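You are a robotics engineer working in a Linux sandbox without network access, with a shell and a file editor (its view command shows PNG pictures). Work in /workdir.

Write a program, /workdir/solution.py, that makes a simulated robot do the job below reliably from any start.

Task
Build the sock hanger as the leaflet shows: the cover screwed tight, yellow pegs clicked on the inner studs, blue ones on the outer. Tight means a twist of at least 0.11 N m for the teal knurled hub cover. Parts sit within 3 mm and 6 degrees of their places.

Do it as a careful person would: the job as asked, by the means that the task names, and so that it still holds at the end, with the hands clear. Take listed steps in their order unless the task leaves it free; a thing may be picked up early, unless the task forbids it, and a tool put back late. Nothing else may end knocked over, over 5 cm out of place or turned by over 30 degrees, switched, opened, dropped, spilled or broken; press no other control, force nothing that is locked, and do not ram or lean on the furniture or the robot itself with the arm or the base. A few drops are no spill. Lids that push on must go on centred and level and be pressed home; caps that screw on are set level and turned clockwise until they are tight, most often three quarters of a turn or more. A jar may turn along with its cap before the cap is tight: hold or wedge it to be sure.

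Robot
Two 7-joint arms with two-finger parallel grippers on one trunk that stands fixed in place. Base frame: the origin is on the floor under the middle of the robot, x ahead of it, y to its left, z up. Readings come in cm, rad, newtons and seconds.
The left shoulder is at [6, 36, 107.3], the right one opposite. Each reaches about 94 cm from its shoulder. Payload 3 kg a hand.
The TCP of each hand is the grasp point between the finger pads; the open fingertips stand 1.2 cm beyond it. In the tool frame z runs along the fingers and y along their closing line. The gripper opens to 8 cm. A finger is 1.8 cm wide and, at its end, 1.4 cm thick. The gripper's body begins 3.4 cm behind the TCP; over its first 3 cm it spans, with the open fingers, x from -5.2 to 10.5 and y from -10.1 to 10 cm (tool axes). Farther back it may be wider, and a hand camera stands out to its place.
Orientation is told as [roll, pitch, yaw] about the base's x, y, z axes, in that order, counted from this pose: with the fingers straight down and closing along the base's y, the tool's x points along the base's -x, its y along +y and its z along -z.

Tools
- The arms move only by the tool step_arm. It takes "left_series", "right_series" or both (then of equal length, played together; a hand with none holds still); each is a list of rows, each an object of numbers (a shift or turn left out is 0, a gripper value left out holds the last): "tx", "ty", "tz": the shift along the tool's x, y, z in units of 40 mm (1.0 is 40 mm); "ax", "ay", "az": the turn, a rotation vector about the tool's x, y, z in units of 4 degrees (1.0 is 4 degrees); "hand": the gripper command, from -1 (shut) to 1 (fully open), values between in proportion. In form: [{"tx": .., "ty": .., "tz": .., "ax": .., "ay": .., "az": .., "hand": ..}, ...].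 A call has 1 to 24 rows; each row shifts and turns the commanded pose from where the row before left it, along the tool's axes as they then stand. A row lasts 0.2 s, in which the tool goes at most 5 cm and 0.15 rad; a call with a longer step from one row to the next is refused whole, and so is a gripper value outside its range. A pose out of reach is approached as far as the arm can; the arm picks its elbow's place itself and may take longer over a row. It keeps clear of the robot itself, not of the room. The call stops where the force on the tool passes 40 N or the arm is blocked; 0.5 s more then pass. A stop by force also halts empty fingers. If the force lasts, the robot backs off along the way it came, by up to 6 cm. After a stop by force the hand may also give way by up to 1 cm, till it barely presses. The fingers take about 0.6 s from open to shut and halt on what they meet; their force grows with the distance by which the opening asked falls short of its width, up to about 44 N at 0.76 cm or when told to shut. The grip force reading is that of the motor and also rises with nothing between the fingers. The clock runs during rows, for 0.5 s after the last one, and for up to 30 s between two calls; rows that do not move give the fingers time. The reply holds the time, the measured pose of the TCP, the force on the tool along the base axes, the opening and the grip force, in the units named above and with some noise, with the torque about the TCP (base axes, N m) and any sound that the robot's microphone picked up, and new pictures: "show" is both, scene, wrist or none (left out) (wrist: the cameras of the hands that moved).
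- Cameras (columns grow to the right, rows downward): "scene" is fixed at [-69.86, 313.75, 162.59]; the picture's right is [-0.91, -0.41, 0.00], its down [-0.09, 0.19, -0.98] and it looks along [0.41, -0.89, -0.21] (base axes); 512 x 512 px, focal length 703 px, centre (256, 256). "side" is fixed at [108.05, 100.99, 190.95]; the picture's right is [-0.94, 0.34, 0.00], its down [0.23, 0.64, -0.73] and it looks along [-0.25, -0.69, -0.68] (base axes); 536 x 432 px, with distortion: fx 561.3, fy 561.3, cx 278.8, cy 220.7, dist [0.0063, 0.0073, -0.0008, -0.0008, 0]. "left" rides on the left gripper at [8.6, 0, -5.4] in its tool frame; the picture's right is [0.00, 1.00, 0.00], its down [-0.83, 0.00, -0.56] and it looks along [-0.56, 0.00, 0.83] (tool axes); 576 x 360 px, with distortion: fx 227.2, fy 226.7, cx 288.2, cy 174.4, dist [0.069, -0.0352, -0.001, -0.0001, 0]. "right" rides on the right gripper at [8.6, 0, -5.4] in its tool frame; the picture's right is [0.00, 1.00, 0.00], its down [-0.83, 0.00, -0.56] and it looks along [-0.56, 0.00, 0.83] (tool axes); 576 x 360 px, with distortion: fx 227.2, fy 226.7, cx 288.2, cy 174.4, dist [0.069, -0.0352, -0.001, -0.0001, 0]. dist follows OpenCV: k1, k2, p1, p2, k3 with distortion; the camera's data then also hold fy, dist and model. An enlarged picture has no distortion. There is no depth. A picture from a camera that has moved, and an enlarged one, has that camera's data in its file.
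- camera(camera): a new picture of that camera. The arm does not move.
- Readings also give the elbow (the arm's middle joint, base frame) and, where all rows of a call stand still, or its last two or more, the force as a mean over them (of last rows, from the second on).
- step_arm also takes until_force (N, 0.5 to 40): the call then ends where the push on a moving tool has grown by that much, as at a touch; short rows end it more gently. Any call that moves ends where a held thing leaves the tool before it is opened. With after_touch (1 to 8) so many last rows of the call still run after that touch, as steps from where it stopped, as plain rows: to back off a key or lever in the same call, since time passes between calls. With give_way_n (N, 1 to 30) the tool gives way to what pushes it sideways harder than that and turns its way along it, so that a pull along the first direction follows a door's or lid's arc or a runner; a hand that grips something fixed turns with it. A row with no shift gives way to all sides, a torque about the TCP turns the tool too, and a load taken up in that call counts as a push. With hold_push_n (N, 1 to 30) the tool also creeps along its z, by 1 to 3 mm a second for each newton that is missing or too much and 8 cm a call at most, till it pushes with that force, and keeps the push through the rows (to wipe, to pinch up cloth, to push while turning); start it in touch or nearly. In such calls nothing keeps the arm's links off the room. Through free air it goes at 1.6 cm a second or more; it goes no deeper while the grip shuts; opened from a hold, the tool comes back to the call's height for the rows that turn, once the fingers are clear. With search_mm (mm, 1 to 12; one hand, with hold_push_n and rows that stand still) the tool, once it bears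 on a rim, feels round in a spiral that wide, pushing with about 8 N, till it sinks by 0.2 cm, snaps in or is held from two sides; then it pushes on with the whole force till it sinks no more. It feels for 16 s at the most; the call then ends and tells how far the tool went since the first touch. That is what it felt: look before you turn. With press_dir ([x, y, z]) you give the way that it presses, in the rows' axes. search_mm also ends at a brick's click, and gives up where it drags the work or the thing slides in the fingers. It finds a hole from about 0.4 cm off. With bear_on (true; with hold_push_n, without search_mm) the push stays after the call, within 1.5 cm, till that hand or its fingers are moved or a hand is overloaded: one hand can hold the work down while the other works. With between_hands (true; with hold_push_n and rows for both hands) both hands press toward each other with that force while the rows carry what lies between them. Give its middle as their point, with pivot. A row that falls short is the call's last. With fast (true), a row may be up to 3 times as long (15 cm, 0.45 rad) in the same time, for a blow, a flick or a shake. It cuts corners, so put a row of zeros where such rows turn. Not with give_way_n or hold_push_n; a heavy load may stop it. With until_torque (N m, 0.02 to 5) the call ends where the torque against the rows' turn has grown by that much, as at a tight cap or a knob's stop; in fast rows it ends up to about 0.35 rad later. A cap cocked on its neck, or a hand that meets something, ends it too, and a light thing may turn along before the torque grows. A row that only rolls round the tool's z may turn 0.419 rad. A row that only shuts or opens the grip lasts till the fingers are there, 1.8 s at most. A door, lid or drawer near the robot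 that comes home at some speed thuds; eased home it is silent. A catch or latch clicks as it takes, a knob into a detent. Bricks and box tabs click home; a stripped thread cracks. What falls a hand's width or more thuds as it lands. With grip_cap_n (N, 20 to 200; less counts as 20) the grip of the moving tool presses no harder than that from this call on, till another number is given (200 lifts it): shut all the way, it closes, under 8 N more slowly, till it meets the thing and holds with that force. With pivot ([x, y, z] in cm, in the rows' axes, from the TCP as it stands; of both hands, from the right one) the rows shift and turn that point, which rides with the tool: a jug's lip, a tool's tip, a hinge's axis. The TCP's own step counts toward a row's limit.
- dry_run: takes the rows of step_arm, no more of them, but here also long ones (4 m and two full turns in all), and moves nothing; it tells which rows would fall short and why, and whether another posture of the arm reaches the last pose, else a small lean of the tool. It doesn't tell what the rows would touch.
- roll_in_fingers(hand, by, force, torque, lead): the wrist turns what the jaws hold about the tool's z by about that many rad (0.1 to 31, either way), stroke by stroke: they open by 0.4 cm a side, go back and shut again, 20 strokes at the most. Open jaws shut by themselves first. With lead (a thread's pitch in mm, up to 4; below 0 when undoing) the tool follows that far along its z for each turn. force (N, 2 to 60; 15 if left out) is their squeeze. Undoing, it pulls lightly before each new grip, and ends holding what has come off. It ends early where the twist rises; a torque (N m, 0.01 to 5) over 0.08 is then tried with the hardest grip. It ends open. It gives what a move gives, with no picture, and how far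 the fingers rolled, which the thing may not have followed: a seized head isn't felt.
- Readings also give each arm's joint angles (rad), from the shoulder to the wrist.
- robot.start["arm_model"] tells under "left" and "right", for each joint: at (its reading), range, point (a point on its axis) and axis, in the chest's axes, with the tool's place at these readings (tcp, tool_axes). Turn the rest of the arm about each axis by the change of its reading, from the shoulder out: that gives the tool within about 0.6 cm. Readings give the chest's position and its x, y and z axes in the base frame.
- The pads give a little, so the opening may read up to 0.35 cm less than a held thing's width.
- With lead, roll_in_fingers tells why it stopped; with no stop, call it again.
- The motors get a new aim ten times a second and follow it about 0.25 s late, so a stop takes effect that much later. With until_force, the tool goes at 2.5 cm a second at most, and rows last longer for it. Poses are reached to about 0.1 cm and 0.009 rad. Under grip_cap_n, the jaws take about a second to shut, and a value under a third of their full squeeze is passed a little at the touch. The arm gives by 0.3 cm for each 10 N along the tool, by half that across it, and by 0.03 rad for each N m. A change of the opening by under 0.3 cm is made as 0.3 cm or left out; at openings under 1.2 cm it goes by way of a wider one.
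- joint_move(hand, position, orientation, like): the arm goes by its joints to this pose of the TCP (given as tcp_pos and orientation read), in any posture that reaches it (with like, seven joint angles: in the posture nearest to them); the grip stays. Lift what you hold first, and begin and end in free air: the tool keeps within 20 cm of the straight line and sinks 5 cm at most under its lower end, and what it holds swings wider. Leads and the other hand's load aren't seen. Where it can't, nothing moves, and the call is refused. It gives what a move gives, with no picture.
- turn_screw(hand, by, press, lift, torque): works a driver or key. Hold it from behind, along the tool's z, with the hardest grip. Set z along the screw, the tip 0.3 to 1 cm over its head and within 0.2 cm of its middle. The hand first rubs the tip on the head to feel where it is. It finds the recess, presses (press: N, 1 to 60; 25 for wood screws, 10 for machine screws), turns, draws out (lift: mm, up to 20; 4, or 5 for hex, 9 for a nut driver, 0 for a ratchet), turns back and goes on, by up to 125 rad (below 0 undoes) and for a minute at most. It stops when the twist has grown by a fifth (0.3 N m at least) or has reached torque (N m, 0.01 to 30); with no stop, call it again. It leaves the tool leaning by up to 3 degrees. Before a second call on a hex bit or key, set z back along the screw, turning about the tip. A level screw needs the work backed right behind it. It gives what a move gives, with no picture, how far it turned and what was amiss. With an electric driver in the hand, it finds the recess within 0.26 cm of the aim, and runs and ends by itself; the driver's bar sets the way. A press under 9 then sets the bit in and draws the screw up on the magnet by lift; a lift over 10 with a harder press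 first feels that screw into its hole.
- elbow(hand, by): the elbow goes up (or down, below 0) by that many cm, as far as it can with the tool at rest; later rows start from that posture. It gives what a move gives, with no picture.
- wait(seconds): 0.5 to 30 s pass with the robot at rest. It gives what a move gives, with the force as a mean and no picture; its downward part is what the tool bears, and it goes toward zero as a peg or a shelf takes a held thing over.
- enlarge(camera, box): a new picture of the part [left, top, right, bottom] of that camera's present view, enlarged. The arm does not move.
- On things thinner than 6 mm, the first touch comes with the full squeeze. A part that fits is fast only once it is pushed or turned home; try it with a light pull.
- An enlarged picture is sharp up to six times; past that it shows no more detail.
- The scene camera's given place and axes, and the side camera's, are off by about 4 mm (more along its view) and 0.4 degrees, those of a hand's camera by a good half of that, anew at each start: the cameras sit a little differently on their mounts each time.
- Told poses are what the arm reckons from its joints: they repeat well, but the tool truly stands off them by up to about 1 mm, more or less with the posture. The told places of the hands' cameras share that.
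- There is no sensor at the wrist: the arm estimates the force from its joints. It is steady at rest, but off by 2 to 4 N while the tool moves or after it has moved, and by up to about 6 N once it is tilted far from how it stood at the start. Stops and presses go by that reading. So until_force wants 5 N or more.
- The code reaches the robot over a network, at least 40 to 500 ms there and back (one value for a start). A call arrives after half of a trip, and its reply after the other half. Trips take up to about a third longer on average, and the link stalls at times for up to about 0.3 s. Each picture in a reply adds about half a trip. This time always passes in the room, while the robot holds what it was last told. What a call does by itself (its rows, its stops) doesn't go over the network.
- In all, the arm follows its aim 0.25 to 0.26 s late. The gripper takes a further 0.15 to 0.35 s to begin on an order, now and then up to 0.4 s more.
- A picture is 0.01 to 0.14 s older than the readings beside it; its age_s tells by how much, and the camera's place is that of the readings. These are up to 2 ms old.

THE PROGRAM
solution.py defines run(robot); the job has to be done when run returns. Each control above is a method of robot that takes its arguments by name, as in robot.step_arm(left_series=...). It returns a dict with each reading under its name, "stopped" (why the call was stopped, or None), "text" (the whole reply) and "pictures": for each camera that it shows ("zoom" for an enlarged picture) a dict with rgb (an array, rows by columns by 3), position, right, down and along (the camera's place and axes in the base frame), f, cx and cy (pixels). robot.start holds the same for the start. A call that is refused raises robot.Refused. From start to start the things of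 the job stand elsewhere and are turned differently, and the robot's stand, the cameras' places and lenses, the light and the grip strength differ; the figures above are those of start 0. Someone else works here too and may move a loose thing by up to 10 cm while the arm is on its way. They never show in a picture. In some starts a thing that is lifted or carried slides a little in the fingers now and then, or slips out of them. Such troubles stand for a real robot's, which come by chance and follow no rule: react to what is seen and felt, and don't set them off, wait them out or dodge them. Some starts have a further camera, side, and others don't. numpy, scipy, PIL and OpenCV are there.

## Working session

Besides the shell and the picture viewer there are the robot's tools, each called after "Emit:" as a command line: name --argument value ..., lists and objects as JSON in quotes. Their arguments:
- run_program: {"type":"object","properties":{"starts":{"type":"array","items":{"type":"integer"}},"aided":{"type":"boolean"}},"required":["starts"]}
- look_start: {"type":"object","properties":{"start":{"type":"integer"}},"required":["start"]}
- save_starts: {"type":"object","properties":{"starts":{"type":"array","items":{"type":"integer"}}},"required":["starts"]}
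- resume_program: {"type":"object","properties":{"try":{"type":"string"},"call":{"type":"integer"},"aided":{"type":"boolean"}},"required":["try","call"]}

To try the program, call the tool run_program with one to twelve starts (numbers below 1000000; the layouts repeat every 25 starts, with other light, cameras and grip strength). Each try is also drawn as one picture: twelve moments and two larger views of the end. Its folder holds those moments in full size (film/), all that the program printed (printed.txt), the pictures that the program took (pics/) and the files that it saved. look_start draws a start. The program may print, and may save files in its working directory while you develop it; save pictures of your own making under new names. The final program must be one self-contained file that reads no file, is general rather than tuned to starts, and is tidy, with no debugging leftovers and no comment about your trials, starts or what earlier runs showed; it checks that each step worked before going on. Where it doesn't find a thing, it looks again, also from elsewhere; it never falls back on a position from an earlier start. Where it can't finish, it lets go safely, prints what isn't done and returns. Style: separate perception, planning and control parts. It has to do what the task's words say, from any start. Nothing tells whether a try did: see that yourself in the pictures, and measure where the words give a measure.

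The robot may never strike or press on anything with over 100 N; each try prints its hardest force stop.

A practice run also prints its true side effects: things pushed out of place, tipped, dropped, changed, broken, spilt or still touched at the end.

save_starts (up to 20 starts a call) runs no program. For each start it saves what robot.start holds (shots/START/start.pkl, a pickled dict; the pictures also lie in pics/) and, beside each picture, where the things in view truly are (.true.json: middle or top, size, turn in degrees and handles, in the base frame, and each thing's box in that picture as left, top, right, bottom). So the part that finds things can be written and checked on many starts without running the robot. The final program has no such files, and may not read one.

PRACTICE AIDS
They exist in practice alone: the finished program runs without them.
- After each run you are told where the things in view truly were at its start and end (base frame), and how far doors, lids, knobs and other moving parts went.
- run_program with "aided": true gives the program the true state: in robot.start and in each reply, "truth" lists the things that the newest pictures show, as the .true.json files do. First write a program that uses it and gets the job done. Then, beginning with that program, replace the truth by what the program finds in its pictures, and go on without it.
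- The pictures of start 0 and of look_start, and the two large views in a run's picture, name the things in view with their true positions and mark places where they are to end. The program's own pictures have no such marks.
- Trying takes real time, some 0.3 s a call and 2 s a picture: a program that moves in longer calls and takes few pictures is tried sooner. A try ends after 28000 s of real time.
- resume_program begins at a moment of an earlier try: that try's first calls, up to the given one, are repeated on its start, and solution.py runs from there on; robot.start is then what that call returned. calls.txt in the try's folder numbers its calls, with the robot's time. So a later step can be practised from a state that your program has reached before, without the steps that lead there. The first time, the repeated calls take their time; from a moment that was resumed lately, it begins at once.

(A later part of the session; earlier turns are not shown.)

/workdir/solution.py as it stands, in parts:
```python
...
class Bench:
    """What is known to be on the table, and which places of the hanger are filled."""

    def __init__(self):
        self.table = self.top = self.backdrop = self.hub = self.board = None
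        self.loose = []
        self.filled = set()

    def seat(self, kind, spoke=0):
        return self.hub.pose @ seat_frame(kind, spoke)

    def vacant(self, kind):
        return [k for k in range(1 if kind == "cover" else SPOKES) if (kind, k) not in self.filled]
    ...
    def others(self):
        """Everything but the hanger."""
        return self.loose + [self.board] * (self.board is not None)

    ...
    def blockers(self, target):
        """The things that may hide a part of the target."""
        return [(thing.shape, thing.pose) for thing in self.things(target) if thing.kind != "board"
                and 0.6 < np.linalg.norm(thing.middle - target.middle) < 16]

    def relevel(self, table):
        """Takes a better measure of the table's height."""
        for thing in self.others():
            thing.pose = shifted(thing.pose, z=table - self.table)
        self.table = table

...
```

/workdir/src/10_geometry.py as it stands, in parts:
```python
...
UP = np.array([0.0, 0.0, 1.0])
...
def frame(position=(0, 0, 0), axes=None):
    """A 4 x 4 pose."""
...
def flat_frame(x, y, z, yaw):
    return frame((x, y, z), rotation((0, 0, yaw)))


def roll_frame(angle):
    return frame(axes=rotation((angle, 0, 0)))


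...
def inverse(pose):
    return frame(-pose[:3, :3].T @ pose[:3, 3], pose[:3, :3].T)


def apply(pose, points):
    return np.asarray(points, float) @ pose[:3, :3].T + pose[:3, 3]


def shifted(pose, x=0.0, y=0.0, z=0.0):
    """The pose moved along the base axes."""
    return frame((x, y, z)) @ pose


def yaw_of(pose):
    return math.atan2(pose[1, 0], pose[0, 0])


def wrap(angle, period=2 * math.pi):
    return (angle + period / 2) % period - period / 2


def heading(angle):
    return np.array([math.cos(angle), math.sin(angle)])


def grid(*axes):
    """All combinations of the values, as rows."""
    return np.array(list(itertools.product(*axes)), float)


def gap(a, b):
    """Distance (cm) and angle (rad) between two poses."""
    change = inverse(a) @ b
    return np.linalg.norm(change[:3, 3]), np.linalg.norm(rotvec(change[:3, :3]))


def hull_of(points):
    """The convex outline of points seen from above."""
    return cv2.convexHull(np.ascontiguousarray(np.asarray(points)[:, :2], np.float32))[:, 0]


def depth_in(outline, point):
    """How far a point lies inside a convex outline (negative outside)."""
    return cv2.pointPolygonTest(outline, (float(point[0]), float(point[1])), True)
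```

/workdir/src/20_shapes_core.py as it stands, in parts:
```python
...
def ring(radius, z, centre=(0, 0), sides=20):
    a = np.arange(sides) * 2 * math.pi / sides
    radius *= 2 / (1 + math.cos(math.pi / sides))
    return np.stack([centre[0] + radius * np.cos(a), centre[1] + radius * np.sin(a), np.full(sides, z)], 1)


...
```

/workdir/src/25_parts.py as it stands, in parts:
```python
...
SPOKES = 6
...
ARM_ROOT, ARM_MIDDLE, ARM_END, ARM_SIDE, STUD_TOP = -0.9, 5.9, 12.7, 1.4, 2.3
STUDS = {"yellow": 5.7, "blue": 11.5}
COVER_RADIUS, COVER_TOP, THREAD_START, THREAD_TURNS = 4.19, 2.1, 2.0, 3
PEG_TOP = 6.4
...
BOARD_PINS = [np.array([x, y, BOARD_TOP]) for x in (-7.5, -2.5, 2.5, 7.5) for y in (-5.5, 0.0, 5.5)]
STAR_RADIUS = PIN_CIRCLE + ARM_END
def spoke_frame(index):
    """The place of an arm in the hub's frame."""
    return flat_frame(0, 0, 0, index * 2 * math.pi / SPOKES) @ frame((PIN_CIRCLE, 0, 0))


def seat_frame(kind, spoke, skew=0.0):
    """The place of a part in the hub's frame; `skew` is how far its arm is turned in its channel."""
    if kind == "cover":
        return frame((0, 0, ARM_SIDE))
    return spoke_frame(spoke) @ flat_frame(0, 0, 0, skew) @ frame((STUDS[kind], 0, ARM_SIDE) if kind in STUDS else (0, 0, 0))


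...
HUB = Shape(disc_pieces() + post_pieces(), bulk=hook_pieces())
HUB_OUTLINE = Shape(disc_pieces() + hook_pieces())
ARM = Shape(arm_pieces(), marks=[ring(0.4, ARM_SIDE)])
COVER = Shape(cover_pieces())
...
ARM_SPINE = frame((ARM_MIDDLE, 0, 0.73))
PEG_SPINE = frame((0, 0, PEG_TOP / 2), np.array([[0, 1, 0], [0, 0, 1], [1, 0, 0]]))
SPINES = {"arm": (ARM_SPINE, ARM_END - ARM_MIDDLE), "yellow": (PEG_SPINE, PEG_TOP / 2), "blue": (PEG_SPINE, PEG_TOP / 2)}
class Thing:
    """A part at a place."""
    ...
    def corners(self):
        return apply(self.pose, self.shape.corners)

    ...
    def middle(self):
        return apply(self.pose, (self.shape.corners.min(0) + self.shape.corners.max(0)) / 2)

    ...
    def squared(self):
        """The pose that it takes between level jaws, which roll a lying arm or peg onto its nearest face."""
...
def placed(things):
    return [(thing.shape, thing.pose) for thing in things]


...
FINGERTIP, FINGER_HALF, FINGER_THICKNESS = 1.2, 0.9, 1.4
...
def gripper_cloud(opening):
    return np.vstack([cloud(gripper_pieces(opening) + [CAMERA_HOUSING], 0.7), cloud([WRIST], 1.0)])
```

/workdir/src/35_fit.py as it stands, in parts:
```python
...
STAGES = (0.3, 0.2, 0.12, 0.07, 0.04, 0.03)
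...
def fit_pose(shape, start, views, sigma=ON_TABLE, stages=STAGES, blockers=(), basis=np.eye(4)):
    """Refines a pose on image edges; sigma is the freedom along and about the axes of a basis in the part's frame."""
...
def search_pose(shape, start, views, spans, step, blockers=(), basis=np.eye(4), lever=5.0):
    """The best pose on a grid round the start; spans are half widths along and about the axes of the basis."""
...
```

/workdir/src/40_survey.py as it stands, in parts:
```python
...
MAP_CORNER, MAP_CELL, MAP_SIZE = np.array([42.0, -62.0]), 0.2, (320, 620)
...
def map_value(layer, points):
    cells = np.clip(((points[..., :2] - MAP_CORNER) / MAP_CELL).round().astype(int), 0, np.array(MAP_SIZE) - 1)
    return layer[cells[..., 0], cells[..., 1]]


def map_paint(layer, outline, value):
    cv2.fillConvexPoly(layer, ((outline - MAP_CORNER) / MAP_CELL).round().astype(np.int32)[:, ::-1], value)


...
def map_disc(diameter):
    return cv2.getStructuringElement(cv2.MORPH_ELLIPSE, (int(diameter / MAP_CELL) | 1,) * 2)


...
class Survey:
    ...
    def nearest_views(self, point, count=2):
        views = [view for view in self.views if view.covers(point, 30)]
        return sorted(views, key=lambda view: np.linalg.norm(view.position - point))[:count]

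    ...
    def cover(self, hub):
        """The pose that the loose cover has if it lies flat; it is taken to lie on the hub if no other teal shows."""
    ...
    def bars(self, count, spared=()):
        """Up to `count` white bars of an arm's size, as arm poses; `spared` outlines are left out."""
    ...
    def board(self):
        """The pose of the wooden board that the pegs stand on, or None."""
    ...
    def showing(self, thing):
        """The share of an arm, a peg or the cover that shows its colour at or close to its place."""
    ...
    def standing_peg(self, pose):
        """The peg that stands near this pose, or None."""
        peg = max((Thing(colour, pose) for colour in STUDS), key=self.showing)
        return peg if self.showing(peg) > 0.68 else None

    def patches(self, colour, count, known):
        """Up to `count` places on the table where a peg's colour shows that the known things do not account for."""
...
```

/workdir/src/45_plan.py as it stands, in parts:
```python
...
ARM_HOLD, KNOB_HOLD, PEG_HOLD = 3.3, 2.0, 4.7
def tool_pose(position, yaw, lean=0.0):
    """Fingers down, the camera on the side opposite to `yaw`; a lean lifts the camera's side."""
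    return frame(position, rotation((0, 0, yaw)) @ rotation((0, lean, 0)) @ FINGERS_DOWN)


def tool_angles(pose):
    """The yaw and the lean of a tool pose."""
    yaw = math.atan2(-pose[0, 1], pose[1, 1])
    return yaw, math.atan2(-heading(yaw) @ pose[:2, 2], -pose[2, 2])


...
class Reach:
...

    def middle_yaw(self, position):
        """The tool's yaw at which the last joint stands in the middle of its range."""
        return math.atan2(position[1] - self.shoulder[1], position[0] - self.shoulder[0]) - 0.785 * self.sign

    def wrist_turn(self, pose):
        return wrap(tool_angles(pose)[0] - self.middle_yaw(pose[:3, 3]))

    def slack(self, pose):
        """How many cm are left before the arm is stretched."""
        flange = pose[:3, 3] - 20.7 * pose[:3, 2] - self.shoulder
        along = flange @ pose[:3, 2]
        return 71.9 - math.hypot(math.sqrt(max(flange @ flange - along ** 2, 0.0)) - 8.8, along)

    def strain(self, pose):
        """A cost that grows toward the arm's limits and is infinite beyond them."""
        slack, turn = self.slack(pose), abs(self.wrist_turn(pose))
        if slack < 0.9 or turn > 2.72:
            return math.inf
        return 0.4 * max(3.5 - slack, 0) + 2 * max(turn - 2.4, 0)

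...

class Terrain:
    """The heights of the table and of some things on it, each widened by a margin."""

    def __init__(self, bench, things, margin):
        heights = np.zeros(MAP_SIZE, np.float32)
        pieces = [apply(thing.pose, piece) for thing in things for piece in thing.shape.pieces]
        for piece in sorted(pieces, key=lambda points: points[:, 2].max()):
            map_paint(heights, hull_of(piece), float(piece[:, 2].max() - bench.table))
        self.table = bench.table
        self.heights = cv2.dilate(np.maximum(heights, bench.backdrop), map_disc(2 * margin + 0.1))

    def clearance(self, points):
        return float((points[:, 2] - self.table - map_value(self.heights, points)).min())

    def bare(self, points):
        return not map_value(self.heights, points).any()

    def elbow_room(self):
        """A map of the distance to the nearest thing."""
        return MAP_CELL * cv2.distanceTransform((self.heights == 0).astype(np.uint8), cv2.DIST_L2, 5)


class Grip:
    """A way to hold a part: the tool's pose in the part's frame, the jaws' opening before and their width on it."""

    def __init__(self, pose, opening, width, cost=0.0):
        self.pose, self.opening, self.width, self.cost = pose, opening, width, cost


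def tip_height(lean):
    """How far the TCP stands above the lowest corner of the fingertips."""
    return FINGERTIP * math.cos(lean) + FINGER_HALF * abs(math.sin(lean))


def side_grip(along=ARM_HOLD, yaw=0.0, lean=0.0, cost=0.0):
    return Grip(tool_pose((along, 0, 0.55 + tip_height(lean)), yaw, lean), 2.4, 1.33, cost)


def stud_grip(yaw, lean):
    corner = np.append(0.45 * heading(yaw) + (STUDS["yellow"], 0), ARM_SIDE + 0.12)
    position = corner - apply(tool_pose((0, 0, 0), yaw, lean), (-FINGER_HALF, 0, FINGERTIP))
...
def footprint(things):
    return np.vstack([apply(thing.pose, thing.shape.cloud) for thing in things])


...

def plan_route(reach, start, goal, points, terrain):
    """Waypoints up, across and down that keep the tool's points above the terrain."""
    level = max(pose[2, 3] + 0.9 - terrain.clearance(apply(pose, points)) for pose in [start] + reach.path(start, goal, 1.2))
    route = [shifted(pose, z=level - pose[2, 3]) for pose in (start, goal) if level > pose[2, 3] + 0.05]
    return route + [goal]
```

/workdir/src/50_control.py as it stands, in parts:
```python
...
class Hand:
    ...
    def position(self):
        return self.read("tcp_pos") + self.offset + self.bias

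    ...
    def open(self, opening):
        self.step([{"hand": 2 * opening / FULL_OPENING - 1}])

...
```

```bash
cd /workdir && cat > src/42_bench.py <<'EOF'
class Bench:
    """What is known to be on the table, and which places of the hanger are filled.

    `loose` parts have known poses; `hunches` have been glimpsed, but how they lie is yet to be found out.
    """

    def __init__(self):
        self.table = self.top = self.backdrop = self.hub = self.board = self.site = None
        self.loose, self.hunches = [], []
        self.filled = set()
        self.skews = [0.0] * SPOKES

    def seat(self, kind, spoke=0):
        return self.hub.pose @ seat_frame(kind, spoke, self.skews[spoke])

    def vacant(self, kind):
        return [k for k in range(1 if kind == "cover" else SPOKES) if (kind, k) not in self.filled]

    def supply(self, kind):
        return [thing for thing in self.loose if thing.kind == kind]

    def missing(self, kind):
        return len(self.vacant(kind)) - len(self.supply(kind))

    def astray(self, thing):
        """Whether an arm or a peg lies so that it cannot be fitted straight away."""
        return thing.kind != "cover" and not thing.upright or thing.kind == "arm" and thing.pose[2, 3] > self.table + 0.25

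    def strays(self):
        return sorted(filter(self.astray, self.loose), key=lambda thing: -thing.middle[2])

    def fitted(self):
        return [Thing(kind, self.seat(kind, spoke)) for kind, spoke in sorted(self.filled)]

    def hanger(self):
        return [self.hub] + self.fitted()

    def others(self, without=None):
        """Everything but the hanger."""
        return [thing for thing in self.loose + self.hunches + [self.board] if thing not in (None, without)]

    def things(self, without=None):
        """Everything, less one loose thing or, given the hub, less the hanger."""
        return self.others(without) + ([] if without is self.hub else self.hanger())

    def blockers(self, target):
        """The things that may hide a part of the target."""
        return placed(thing for thing in self.hanger() + self.loose if 0.6 < np.linalg.norm(thing.middle - target.middle) < 16)

    def relevel(self, table):
        """Takes a better measure of the table's height."""
        for thing in self.others():
            thing.pose = shifted(thing.pose, z=table - self.table)
        self.table = table

    def admit(self, thing):
        """Takes in a part that has been examined: as fitted if it sits in a vacant place, else as loose."""
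        height = (thing.pose[2, 3] if thing.upright else thing.corners[:, 2].min()) - self.table
        if thing.upright:
            thing.pose = flat_frame(*thing.pose[:3, 3], yaw_of(thing.pose))
        if height < 0.2:
            thing.pose = shifted(thing.pose, z=-height)
        for spoke in self.vacant(thing.kind) if thing.upright else ():
            off = inverse(self.seat(thing.kind, spoke)) @ thing.pose
            if (math.hypot(*off[:2, 3]) < 0.6 and abs(off[2, 3]) < (0.85 if thing.kind == "cover" else 0.3)
                    and (thing.kind != "arm" or abs(yaw_of(off)) < 0.1)):
                return self.filled.add((thing.kind, spoke))
        self.loose.append(thing)

    def read(self, survey, untouched):
        """Takes over what a survey shows, and tells whether that is all; `untouched` parts are taken to lie flat."""
        pose = survey.hub()
        if pose is None:
            return False
        kept = [thing for thing in self.loose if not untouched and survey.showing(thing) > 0.68]
        self.top, self.backdrop, self.loose, self.hunches = survey.top, survey.backdrop, [], []
        self.read_hub(survey, pose)
        self.read_board(survey)
        self.loose += [thing for thing in kept if all(math.dist(thing.middle, peg.middle) > 1.2 for peg in self.loose)]
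        self.filled -= {(kind, spoke) for kind, spoke in self.filled if (kind != "arm" or self.vacant("cover"))
                        and survey.showing(Thing(kind, self.seat(kind, spoke))) < 0.3}
        spared = [thing.outline for thing in self.things() if thing.kind == "arm"]
        flat = [Thing("arm", pose) for pose in survey.bars(self.missing("arm"), spared)]
        if self.missing("cover"):
            flat.append(Thing("cover", survey.cover(self.hub.pose)))
        (self.loose if untouched else self.hunches).extend(flat)
        for colour in filter(self.missing, STUDS):
            self.hunches += [Thing(colour, pose) for pose in survey.patches(colour, self.missing(colour) + 1, self.things())]
        return all(sum(thing.kind == kind for thing in self.hunches) >= self.missing(kind) for kind in ("arm", *STUDS))

    def read_hub(self, survey, pose):
        self.hub = Thing("hub", pose)
        views = survey.nearest_views(self.hub.middle, 4)
        if self.table is None:
            self.site = pose = fit_pose(HUB, pose, views, (1, 1, 1, 0, 0, 0.02), (0.6, 0.45) + STAGES).pose
            self.table = survey.table = pose[2, 3]
        self.hub.pose = fit_pose(HUB_OUTLINE, pose, [view.tints() for view in views], (1, 1, 0, 0, 0, 0.1),
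                                 (0.45,) + STAGES, placed(self.fitted())).pose

    def read_board(self, survey):
        pose = survey.board()
        self.board = None if pose is None else Thing("board", pose)
        if self.board:
            self.loose += filter(None, (survey.standing_peg(pose @ frame(pin)) for pin in BOARD_PINS))

    def read_cover(self, view):
        """The cover on its post, from a close picture; the hub is put under it. None if it is not there."""
        pegs = placed(thing for thing in self.fitted() if thing.kind in STUDS)
        start = shifted(frame(self.hub.pose[:3, 3]), z=(ARM_SIDE + THREAD_START) / 2)
        start = search_pose(COVER, start, [view], (0.9, 0.9, 0.3, 0, 0, 0), 0.15, pegs)
        fit = fit_pose(COVER, start, [view], (0.3, 0.3, 0.4, 0.005, 0.005, 0), blockers=pegs)
        if fit.support < 0.5:
            return None
        self.hub.pose = flat_frame(*fit.pose[:2, 3], self.hub.pose[2, 3], yaw_of(self.hub.pose))
        return Thing("cover", frame(fit.pose[:3, 3]))

    def read_hanger(self, view):
        """Finds the hub's turn by its hook, and the skews of its arms, in a picture of the whole; tells whether all show."""
        hub, tints = self.hub, [view.tints()]
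        hub.pose = search_pose(HUB_OUTLINE, hub.pose, tints, (0, 0, 0, 0, 0, math.pi), 0.2, placed(self.fitted()), lever=11)
        fit = fit_pose(HUB_OUTLINE, hub.pose, tints, (0.1, 0.1, 0, 0, 0, 0.1), blockers=placed(self.fitted()))
        hub.pose, supports = fit.pose, [fit.support]
        for spoke in range(SPOKES):
            arm = Thing("arm", hub.pose @ spoke_frame(spoke))
            start = search_pose(ARM, arm.pose, [view], (0, 0, 0, 0, 0, 0.08), 0.2, self.blockers(arm), lever=ARM_END)
            fit = fit_pose(ARM, start, [view], (0.04, 0.04, 0, 0, 0, 0.05), blockers=self.blockers(arm))
            self.skews[spoke] = wrap(yaw_of(fit.pose) - yaw_of(arm.pose))
            supports.append(fit.support)
        return min(supports) > 0.4


EOF
python3 - <<'EOF'
def sub(path,a,b):
    s=open(path).read(); assert s.count(a)==1,(path,a,s.count(a)); open(path,'w').write(s.replace(a,b))
P='src/45_plan.py'
sub(P,'''    def middle_yaw(self, position):
        """The tool's yaw at which the last joint stands in the middle of its range."""
        return math.atan2(position[1] - self.shoulder[1], position[0] - self.shoulder[0]) - 0.785 * self.sign
''','''    def bearing(self, position):
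        return math.atan2(position[1] - self.shoulder[1], position[0] - self.shoulder[0])

    def middle_yaw(self, position):
        """The tool's yaw at which the last joint stands in the middle of its range."""
        return self.bearing(position) - 0.785 * self.sign
''')
sub(P,'''        slack, turn = self.slack(pose), abs(self.wrist_turn(pose))
        if slack < 0.9 or turn > 2.72:
            return math.inf
''','''        slack, turn, (yaw, lean) = self.slack(pose), abs(self.wrist_turn(pose)), tool_angles(pose)
        steepest = 1.4 if abs(wrap(yaw - self.bearing(pose[:3, 3]))) < 1.9 else 0.75
        if slack < 0.9 or turn > 2.72 or not -0.6 < lean < steepest or abs(pose[2, 1]) > 0.4:
            return math.inf
''')
s=open(P).read()
a=s.index('class Terrain:'); b=s.index('def plan_route(')
s=s[:a]+'''class Terrain:
    """The heights of the table and of some things on it, each widened by a margin."""

    def __init__(self, bench, things, margin):
        pieces = []
        for thing in things:
            if thing.upright:
                pieces += [(points[:, 2].max(), points) for points in (apply(thing.pose, p) for p in thing.shape.pieces)]
                continue
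            for points in (apply(thing.pose, skin) for skin in thing.shape.skins):
                levels = np.linspace(points[:, 2].min(), points[:, 2].max(), 6)
                pieces += [(high, points[points[:, 2] >= low]) for low, high in zip(levels, levels[1:])]
        heights = np.zeros(MAP_SIZE, np.float32)
        for top, points in sorted(pieces, key=lambda piece: piece[0]):
            map_paint(heights, hull_of(points), float(top - bench.table))
        self.table = bench.table
        self.heights = cv2.dilate(np.maximum(heights, bench.backdrop), map_disc(2 * margin + 0.1))

    def clearance(self, points):
        return float((points[:, 2] - self.table - map_value(self.heights, points)).min())

    def admits(self, tool, opening):
        """Whether the gripper has room at this pose."""
        return self.clearance(apply(tool, gripper_cloud(opening))) > 0.1

    def bare(self, points):
        return not map_value(self.heights, points).any()

    def elbow_room(self):
        """A map of the distance to the nearest thing."""
        return MAP_CELL * cv2.distanceTransform((self.heights == 0).astype(np.uint8), cv2.DIST_L2, 5)


class Grip:
    """A way to hold a part: the tool's pose in the part's frame, the jaws' opening before and their width on it.

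    `release` is the pose in which the part is let go, seen from the one in which it comes to rest.
    """

    def __init__(self, pose, opening, width, cost=0.0, release=np.eye(4)):
        self.pose, self.opening, self.width, self.cost, self.release = pose, opening, width, cost, release

    def at_start(self, thing):
        return thing.squared @ self.pose

    def at_goal(self, goal):
        return goal @ self.release @ self.pose


def tip_height(lean):
    """How far the TCP stands above the lowest corner of the fingertips."""
    return FINGERTIP * math.cos(lean) + FINGER_HALF * abs(math.sin(lean))


def by_corner(point, yaw, lean, side):
    """The tool's pose that puts a corner of the fingertips at a point: the camera's side (1) or the other (-1)."""
    return tool_pose(point - apply(tool_pose((0, 0, 0), yaw, lean), (side * FINGER_HALF, 0, FINGERTIP)), yaw, lean)


def side_grip(along=ARM_HOLD, yaw=0.0, lean=0.0, cost=0.0, opening=2.4):
    return Grip(tool_pose((along, 0, 0.55 + tip_height(lean)), yaw, lean), opening, 1.33, cost)


def stud_grip(yaw, lean):
    corner = np.append(0.45 * heading(yaw) + (STUDS["yellow"], 0), ARM_SIDE + 0.12)
    return Grip(by_corner(corner, yaw, lean, -1), 2.2, 0.5, 3 + 6 * lean)


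def righting_grip(side):
    """The inner stud of an arm that lies on its side; let go nearly upright, the arm tips onto its foot."""
    corner, edge = np.array([STUDS["yellow"], -0.15 * side, ARM_SIDE + 0.12]), frame((0, -0.68 * side, 0))
    return Grip(by_corner(corner, side * math.pi / 2, 1.42, -1), 2.2, 0.5, 2, edge @ roll_frame(0.45 * side) @ inverse(edge))


def raising_grip(yaw, lean):
    """The head of a lying peg, taken so that the tool stays over the table when the peg is stood up."""
    corner = np.append(-0.37 * heading(yaw), 5.05)
    return Grip(by_corner(corner, yaw, lean, 1), *((2.8, 1.6) if abs(math.sin(yaw)) > 0.5 else (2.5, 1.2)), 2 * lean)


def lying_grip(spine, quarter, place, yaw, lean, opening, width, cost):
    """A grip from above on a long part that is rolled by so many quarter turns; `place` is seen from its middle."""
    tool = tool_pose((*place, tip_height(lean) - 0.35), yaw, lean)
    return Grip(spine @ roll_frame(quarter * math.pi / 2) @ tool, opening, width, cost + 5 * lean)


def knob_grip(yaw, lean=0.0):
    return Grip(tool_pose((0, 0, KNOB_HOLD + 0.5 * abs(lean)), yaw, lean), 4.6, 3.08, 8 * abs(lean))


LEANS, BOTH_WAYS, CROSSWISE = (0.0, 0.2, 0.4), (0.0, math.pi), (math.pi / 2, -math.pi / 2)
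PEG_GRIPS = [Grip(tool_pose((0, 0, PEG_HOLD), yaw, lean), 2.7, 1.65, 8 * abs(lean))
             for yaw in CROSSWISE for lean in np.arange(-0.3, 0.51, 0.05)]
PEG_GRIPS += [Grip(tool_pose((0, 0, PEG_HOLD), yaw), 2.3, 1.14, 2.0) for yaw in BOTH_WAYS]
FIT_GRIPS = {"arm": [side_grip()], "cover": [knob_grip(yaw) for yaw in ALL_ROUND], "yellow": PEG_GRIPS, "blue": PEG_GRIPS}
UPENDING_GRIPS = dict.fromkeys(STUDS, [raising_grip(yaw, lean) for yaw in BOTH_WAYS + CROSSWISE for lean in (1.2, 1.3)])
UPENDING_GRIPS["arm"] = [righting_grip(side) for side in (1, -1)]
CARRY_GRIPS = {
    "hub": [Grip(tool_pose((0, 0, 1.75 + tip_height(lean)), yaw, lean), 2.6, 0.72, 8 * lean)
            for yaw in ALL_ROUND for lean in (0.0, 0.1, 0.2, 0.3, 0.4)],
    "cover": [knob_grip(yaw, lean) for yaw in ALL_ROUND for lean in (0.0, 0.15, 0.3, 0.45)],
    "arm": UPENDING_GRIPS["arm"]
    + [side_grip(along, yaw, lean, abs(along - ARM_MIDDLE) / 4 + 5 * lean)
       for along in (ARM_MIDDLE, 3.3, 8.6, 1.0, 11.0) for yaw in BOTH_WAYS for lean in LEANS]
    + [stud_grip(yaw, lean) for yaw in ALL_ROUND for lean in np.arange(0.1, 0.75, 0.07)]
    + [lying_grip(ARM_SPINE, quarter, (along, 0), yaw, lean, 2.4, 1.25, abs(along) / 4)
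       for quarter in (1, 3) for along in (-2.3, 1.6, 3.6, -4.8) for yaw in BOTH_WAYS for lean in LEANS],
}
CARRY_GRIPS.update(dict.fromkeys(STUDS, (
    PEG_GRIPS + UPENDING_GRIPS["blue"]
    + [Grip(tool_pose((0, 0, PEG_HOLD + 0.3), yaw, lean), 2.3, 1.14, 2 + 8 * lean) for yaw in BOTH_WAYS for lean in (0.2, 0.4)]
    + [lying_grip(PEG_SPINE, quarter, (along, 0), yaw, lean, width + 1.2, width, cost)
       for quarter in range(4) for along, width, cost in ((1.2, 1.2 if quarter % 2 else 1.6, 0), (-2.9, 1.25, 1))
       for yaw in BOTH_WAYS for lean in LEANS]
    + [lying_grip(PEG_SPINE, quarter, (0, across), yaw, lean, 7.8, PEG_TOP - 0.05, 2 + abs(across))
       for quarter in range(4) for across in (0, 0.45, -0.45) for yaw in CROSSWISE for lean in LEANS])))
# The knob of the screwed-on cover, held so that the gripper's body lies between two spokes and
# the camera rides above the pegs.
HANGER_GRIPS = [Grip(tool_pose((0, 0, ARM_SIDE + 2.2), k * math.pi / 3, 0.13), 4.6, 3.08) for k in range(SPOKES)]
STRAIGHTENING_GRIPS = [side_grip(along, yaw, lean, abs(along - 8.6) + 5 * lean, 3.4)
                       for along in (8.6, 3.6) for yaw in BOTH_WAYS for lean in LEANS]


class Transfer:
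    """A plan: this hand takes that thing by this grip and brings it to the goal."""

    def __init__(self, cost, hand, thing, grip, goal, spoke):
        self.cost, self.hand, self.thing, self.grip, self.goal, self.spoke = cost, hand, thing, grip, goal, spoke


def approaches(hands, thing, grips, terrain):
    """The hands and grips that can take a thing from above, each with the tool's pose."""
    for hand, grip in itertools.product(hands, grips):
        tool = grip.at_start(thing)
        if tool[2, 2] < -0.7 and hand.reach.strain(tool) < math.inf and terrain.admits(tool, grip.opening):
            yield hand, grip, tool


def plan_transfer(hands, thing, grips, goals, at_start, at_goal):
    """The cheapest way to bring a thing to one of the goals, given as (pose, cost, spoke); None if there is none."""
    options = []
    for hand, grip, start in approaches(hands, thing, grips, at_start):
        turn = hand.reach.wrist_turn(start)
        cost = grip.cost + hand.misgivings[grip] + hand.reach.strain(start) + 0.1 * abs(turn - hand.reach.wrist_turn(hand.pose))
        for goal, extra, spoke in goals:
            end = grip.at_goal(goal)
            total = cost + extra + hand.reach.strain(end)
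            if total < math.inf:
                options.append(Transfer(total + 0.15 * abs(hand.reach.wrist_turn(end) - turn), hand, thing, grip, goal, spoke))
    options.sort(key=lambda option: option.cost)
    return next((option for option in options if at_goal.admits(option.grip.at_goal(option.goal), option.grip.opening)), None)


def cheapest(plans):
    return min(filter(None, plans), key=lambda plan: plan.cost, default=None)


def distance_to(thing, point):
    return -depth_in(thing.outline, point)


def plan_fitting(bench, hand, thing):
    """How to bring a loose part to a vacant place of the hanger, or None."""
    if bench.astray(thing):
        return None
    goals = []
    around = Terrain(bench, bench.others(thing), 0.6)
    for spoke in bench.vacant(thing.kind):
        seat = bench.seat(thing.kind, spoke)
        if thing.kind == "cover":
            goals += [(seat @ flat_frame(0, 0, 0, yaw), 0.0, spoke) for yaw in ALL_ROUND[::3]]
        elif thing.kind == "arm" and around.bare(apply(seat, ARM.cloud)):
            goals.append((seat, 0.05 * distance_to(thing, bench.hub.middle), spoke))
        elif thing.kind in STUDS and depth_in(bench.top, seat[:2, 3]) > 1.0 and around.bare(apply(seat, ring(0.8, 0))):
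            goals += [(seat @ flat_frame(0, 0, 0, yaw), 0.0, spoke) for yaw in BOTH_WAYS]
    at_start = Terrain(bench, bench.things(thing), 0.2)
    at_goal = at_start if thing.kind in STUDS else around
    return plan_transfer([hand], thing, FIT_GRIPS[thing.kind], goals, at_start, at_goal)


def lies(thing):
    """The ways to put a thing down, each with the grips that are to take it next: upright, or else as it lies."""
    yield frame(-(inverse(thing.pose)[:3] @ np.append(thing.middle, 1)) * (1, 1, 0)), FIT_GRIPS[thing.kind]
    if thing.kind in SPINES and thing.squared[2, 2] < 0.5:
        own = SPINES[thing.kind][0]
        spine = thing.squared @ own
        pose = roll_frame(math.atan2(spine[2, 1], spine[2, 2])) @ inverse(own)
        yield shifted(pose, z=-apply(pose, thing.shape.corners)[:, 2].min()), UPENDING_GRIPS[thing.kind]


def free_spots(bench, thing, lie, hand, grips):
    """Places, as goals, where a thing is out of the way and the hand can take it again by one of these grips."""
    around = Terrain(bench, bench.things(thing), 1.0)
    shunned = [(pose[:3, 3], STAR_RADIUS + 2.5) for pose in (bench.site, bench.hub.pose)]
    shunned += [(other.middle, 12.0) for other in bench.strays() + bench.hunches if other is not thing]
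    centres, radii = np.array([centre[:2] for centre, _ in shunned]), np.array([radius for _, radius in shunned])
    places = [(0.1 * math.dist(place, thing.middle[:2]) + 0.5 * max(10 - depth_in(bench.top, place), 0), place)
              for place in grid(np.arange(56.0, 84.0, 3.0), np.arange(-54.0, 55.0, 3.0))]
    for cost, place in sorted(places, key=lambda item: item[0]):
        for yaw in ALL_ROUND[::24 if thing.kind == "cover" else 3]:
            there = Thing(thing.kind, flat_frame(*place, bench.table, yaw) @ lie)
            points = footprint([there])
            if ((np.linalg.norm(points[:, None, :2] - centres, axis=2) > radii).all() and around.bare(points)
                    and min(depth_in(bench.top, point) for point in hull_of(points)) > 2.5
                    and any(hand.reach.strain(tool) < 0.3 for _, _, tool in approaches([hand], there, grips, around))):
                yield there.pose, cost, None


def plan_aside(bench, hands, fitter, thing, grips):
    """How to lay a loose thing where it is out of the way and the fitting hand can take it; None if there is no way."""
    terrain = Terrain(bench, bench.things(thing), 0.2)
    if any(approaches(hands, thing, grips, terrain)):
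        for lie, next_grips in lies(thing):
            spots = list(itertools.islice(free_spots(bench, thing, lie, fitter, next_grips), 200 if bench.astray(thing) else 60))
            plan = plan_transfer(hands, thing, grips, spots, terrain, terrain)
            if plan:
                return plan
    return None


def hindrances(bench, hands, thing):
    """The fewest things that have to give way before a part can be taken; the hub stands for the whole hanger."""
    movable = {other: Terrain(bench, [other], 0.2) for other in bench.loose
               if other is not thing and math.dist(other.middle, thing.middle) < 22}
    movable[bench.hub] = Terrain(bench, bench.hanger(), 0.2)
    fixed = Terrain(bench, filter(None, [bench.board]), 0.2)
    options = [[other for other, terrain in movable.items() if not terrain.admits(tool, grip.opening)]
               for _, grip, tool in approaches(hands, thing, CARRY_GRIPS[thing.kind], fixed)]
    return min(options, key=lambda option: len(option) + 1.5 * (bench.hub in option), default=[])


def site_cost(bench, left, right, pose, room):
    """How ill a pose of the hub suits the work that is left; `room` maps the distance to what must stay."""
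    centre = pose[:3, 3]
    spare, inside = map_value(room, centre) - STAR_RADIUS, depth_in(bench.top, centre)
    if spare < 0.7 or inside < 9:
        return math.inf
    knob = tool_pose(centre + (ARM_SIDE + KNOB_HOLD) * UP, right.middle_yaw(centre))
    cost = 2 * max(2.5 - spare, 0) + 0.5 * max(STAR_RADIUS - 1 - inside, 0) + 3 * right.strain(knob)
    cost += sum(left.strain(pose @ spoke_frame(k) @ FIT_GRIPS["arm"][0].pose) for k in bench.vacant("arm"))
    return cost


def standing_room(bench):
    """The distance to the things that are not to be moved out of the way."""
    return Terrain(bench, filter(None, [bench.board]), 0).elbow_room()


def hanger_points(bench, pose):
    """Points all over the hanger if its hub were at this pose."""
    return apply(pose @ inverse(bench.hub.pose), footprint(bench.hanger()))


def plan_site(bench, left, right):
    """The pose of the hub at which both hands can work on the hanger and it has room to turn, or None."""
    room = standing_room(bench)
    around = Terrain(bench, bench.others(), 1.0)
    now = bench.hub.pose
    sites = []
    for x, y in itertools.product(np.arange(60.0, 73.0), np.arange(-8.0, 20.0)):
        crowd = sum(np.clip(STAR_RADIUS + 1 - distance_to(thing, (x, y)), 0, 12) * (0.04 if thing.kind == "arm" else 0.2)
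                    for thing in bench.loose)
        poses = [flat_frame(x, y, now[2, 3], yaw) for yaw in np.radians(np.arange(0, 60, 5))]
        costs = [site_cost(bench, left, right, pose, room) for pose in poses]
        if min(costs) < math.inf:
            sites.append((min(costs) + crowd + 0.02 * math.dist((x, y), now[:2, 3]), poses[int(np.argmin(costs))]))
    options = []
    for cost, site in sorted(sites, key=lambda site: site[0])[:30]:
        for k in range(SPOKES):
            pose = site @ flat_frame(0, 0, 0, k * math.pi / 3)
            points = hanger_points(bench, pose)
            overhang = max(-min(depth_in(bench.top, p) for p in hull_of(points)), 0)
            turn = abs(wrap(yaw_of(pose) - yaw_of(now)))
            options.append((cost + site_cost(bench, left, right, pose, room) + 0.3 * turn + 0.2 * overhang
                            + 3 * (not around.bare(points)), pose))
    cost, pose = min(options, key=lambda option: option[0], default=(math.inf, None))
    return pose if cost < math.inf else None


def plan_shelters(bench, thing):
    """Poses of the hub, as goals, at which the hanger leaves room to take a part."""
    room, now = Terrain(bench, bench.others(), 0).elbow_room(), bench.hub.pose
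    return [(flat_frame(*place, now[2, 3], yaw_of(now)), 0.1 * math.dist(place, now[:2, 3]), None)
            for place in grid(np.arange(60.0, 77.0, 2.0), np.arange(-10.0, 42.0, 2.0))
            if map_value(room, place) > STAR_RADIUS + 1.3 and depth_in(bench.top, place) > 13
            and distance_to(thing, place) > STAR_RADIUS + 8]


def plan_turn(bench, hand, kind):
    """The pose to which to turn the hanger so that many vacant studs of a kind come within reach, or None."""
    def easy(seat):
        tools = [seat @ tool_pose((0, 0, PEG_HOLD), yaw) for yaw in CROSSWISE]
        return depth_in(bench.top, seat[:2, 3]) > 2 and min(map(hand.reach.strain, tools)) < 0.3

    def merit(pose):
        counts = {colour: sum(easy(pose @ seat_frame(colour, k)) for k in bench.vacant(colour)) for colour in STUDS}
        return 10 * counts[kind] + sum(counts.values()) - 0.2 * gap(bench.hub.pose, pose)[1]

    around = Terrain(bench, bench.loose, 0.8)
    poses = [bench.hub.pose @ flat_frame(0, 0, 0, angle) for angle in np.radians(np.arange(-175, 180, 10)) if abs(angle) > 0.2]
    for pose in sorted((pose for pose in poses if around.bare(hanger_points(bench, pose))), key=merit, reverse=True):
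        turned = copy.copy(bench)
        turned.hub = Thing("hub", pose)
        plan = cheapest(plan_fitting(turned, hand, thing) for thing in bench.supply(kind))
        if plan and hand.reach.strain(plan.grip.at_goal(plan.goal)) < 0.6 and depth_in(bench.top, plan.goal[:2, 3]) > 2:
            return pose
    return None


'''+s[b:]
s=s.replace("yield frame(-(inverse(thing.pose)[:3] @ np.append(thing.middle, 1)) * (1, 1, 0)), FIT_GRIPS[thing.kind]","yield frame(-apply(inverse(thing.pose), thing.middle) * (1, 1, 0)), FIT_GRIPS[thing.kind]")
open(P,'w').write(s)
EOF
```

```text
(no output)
```

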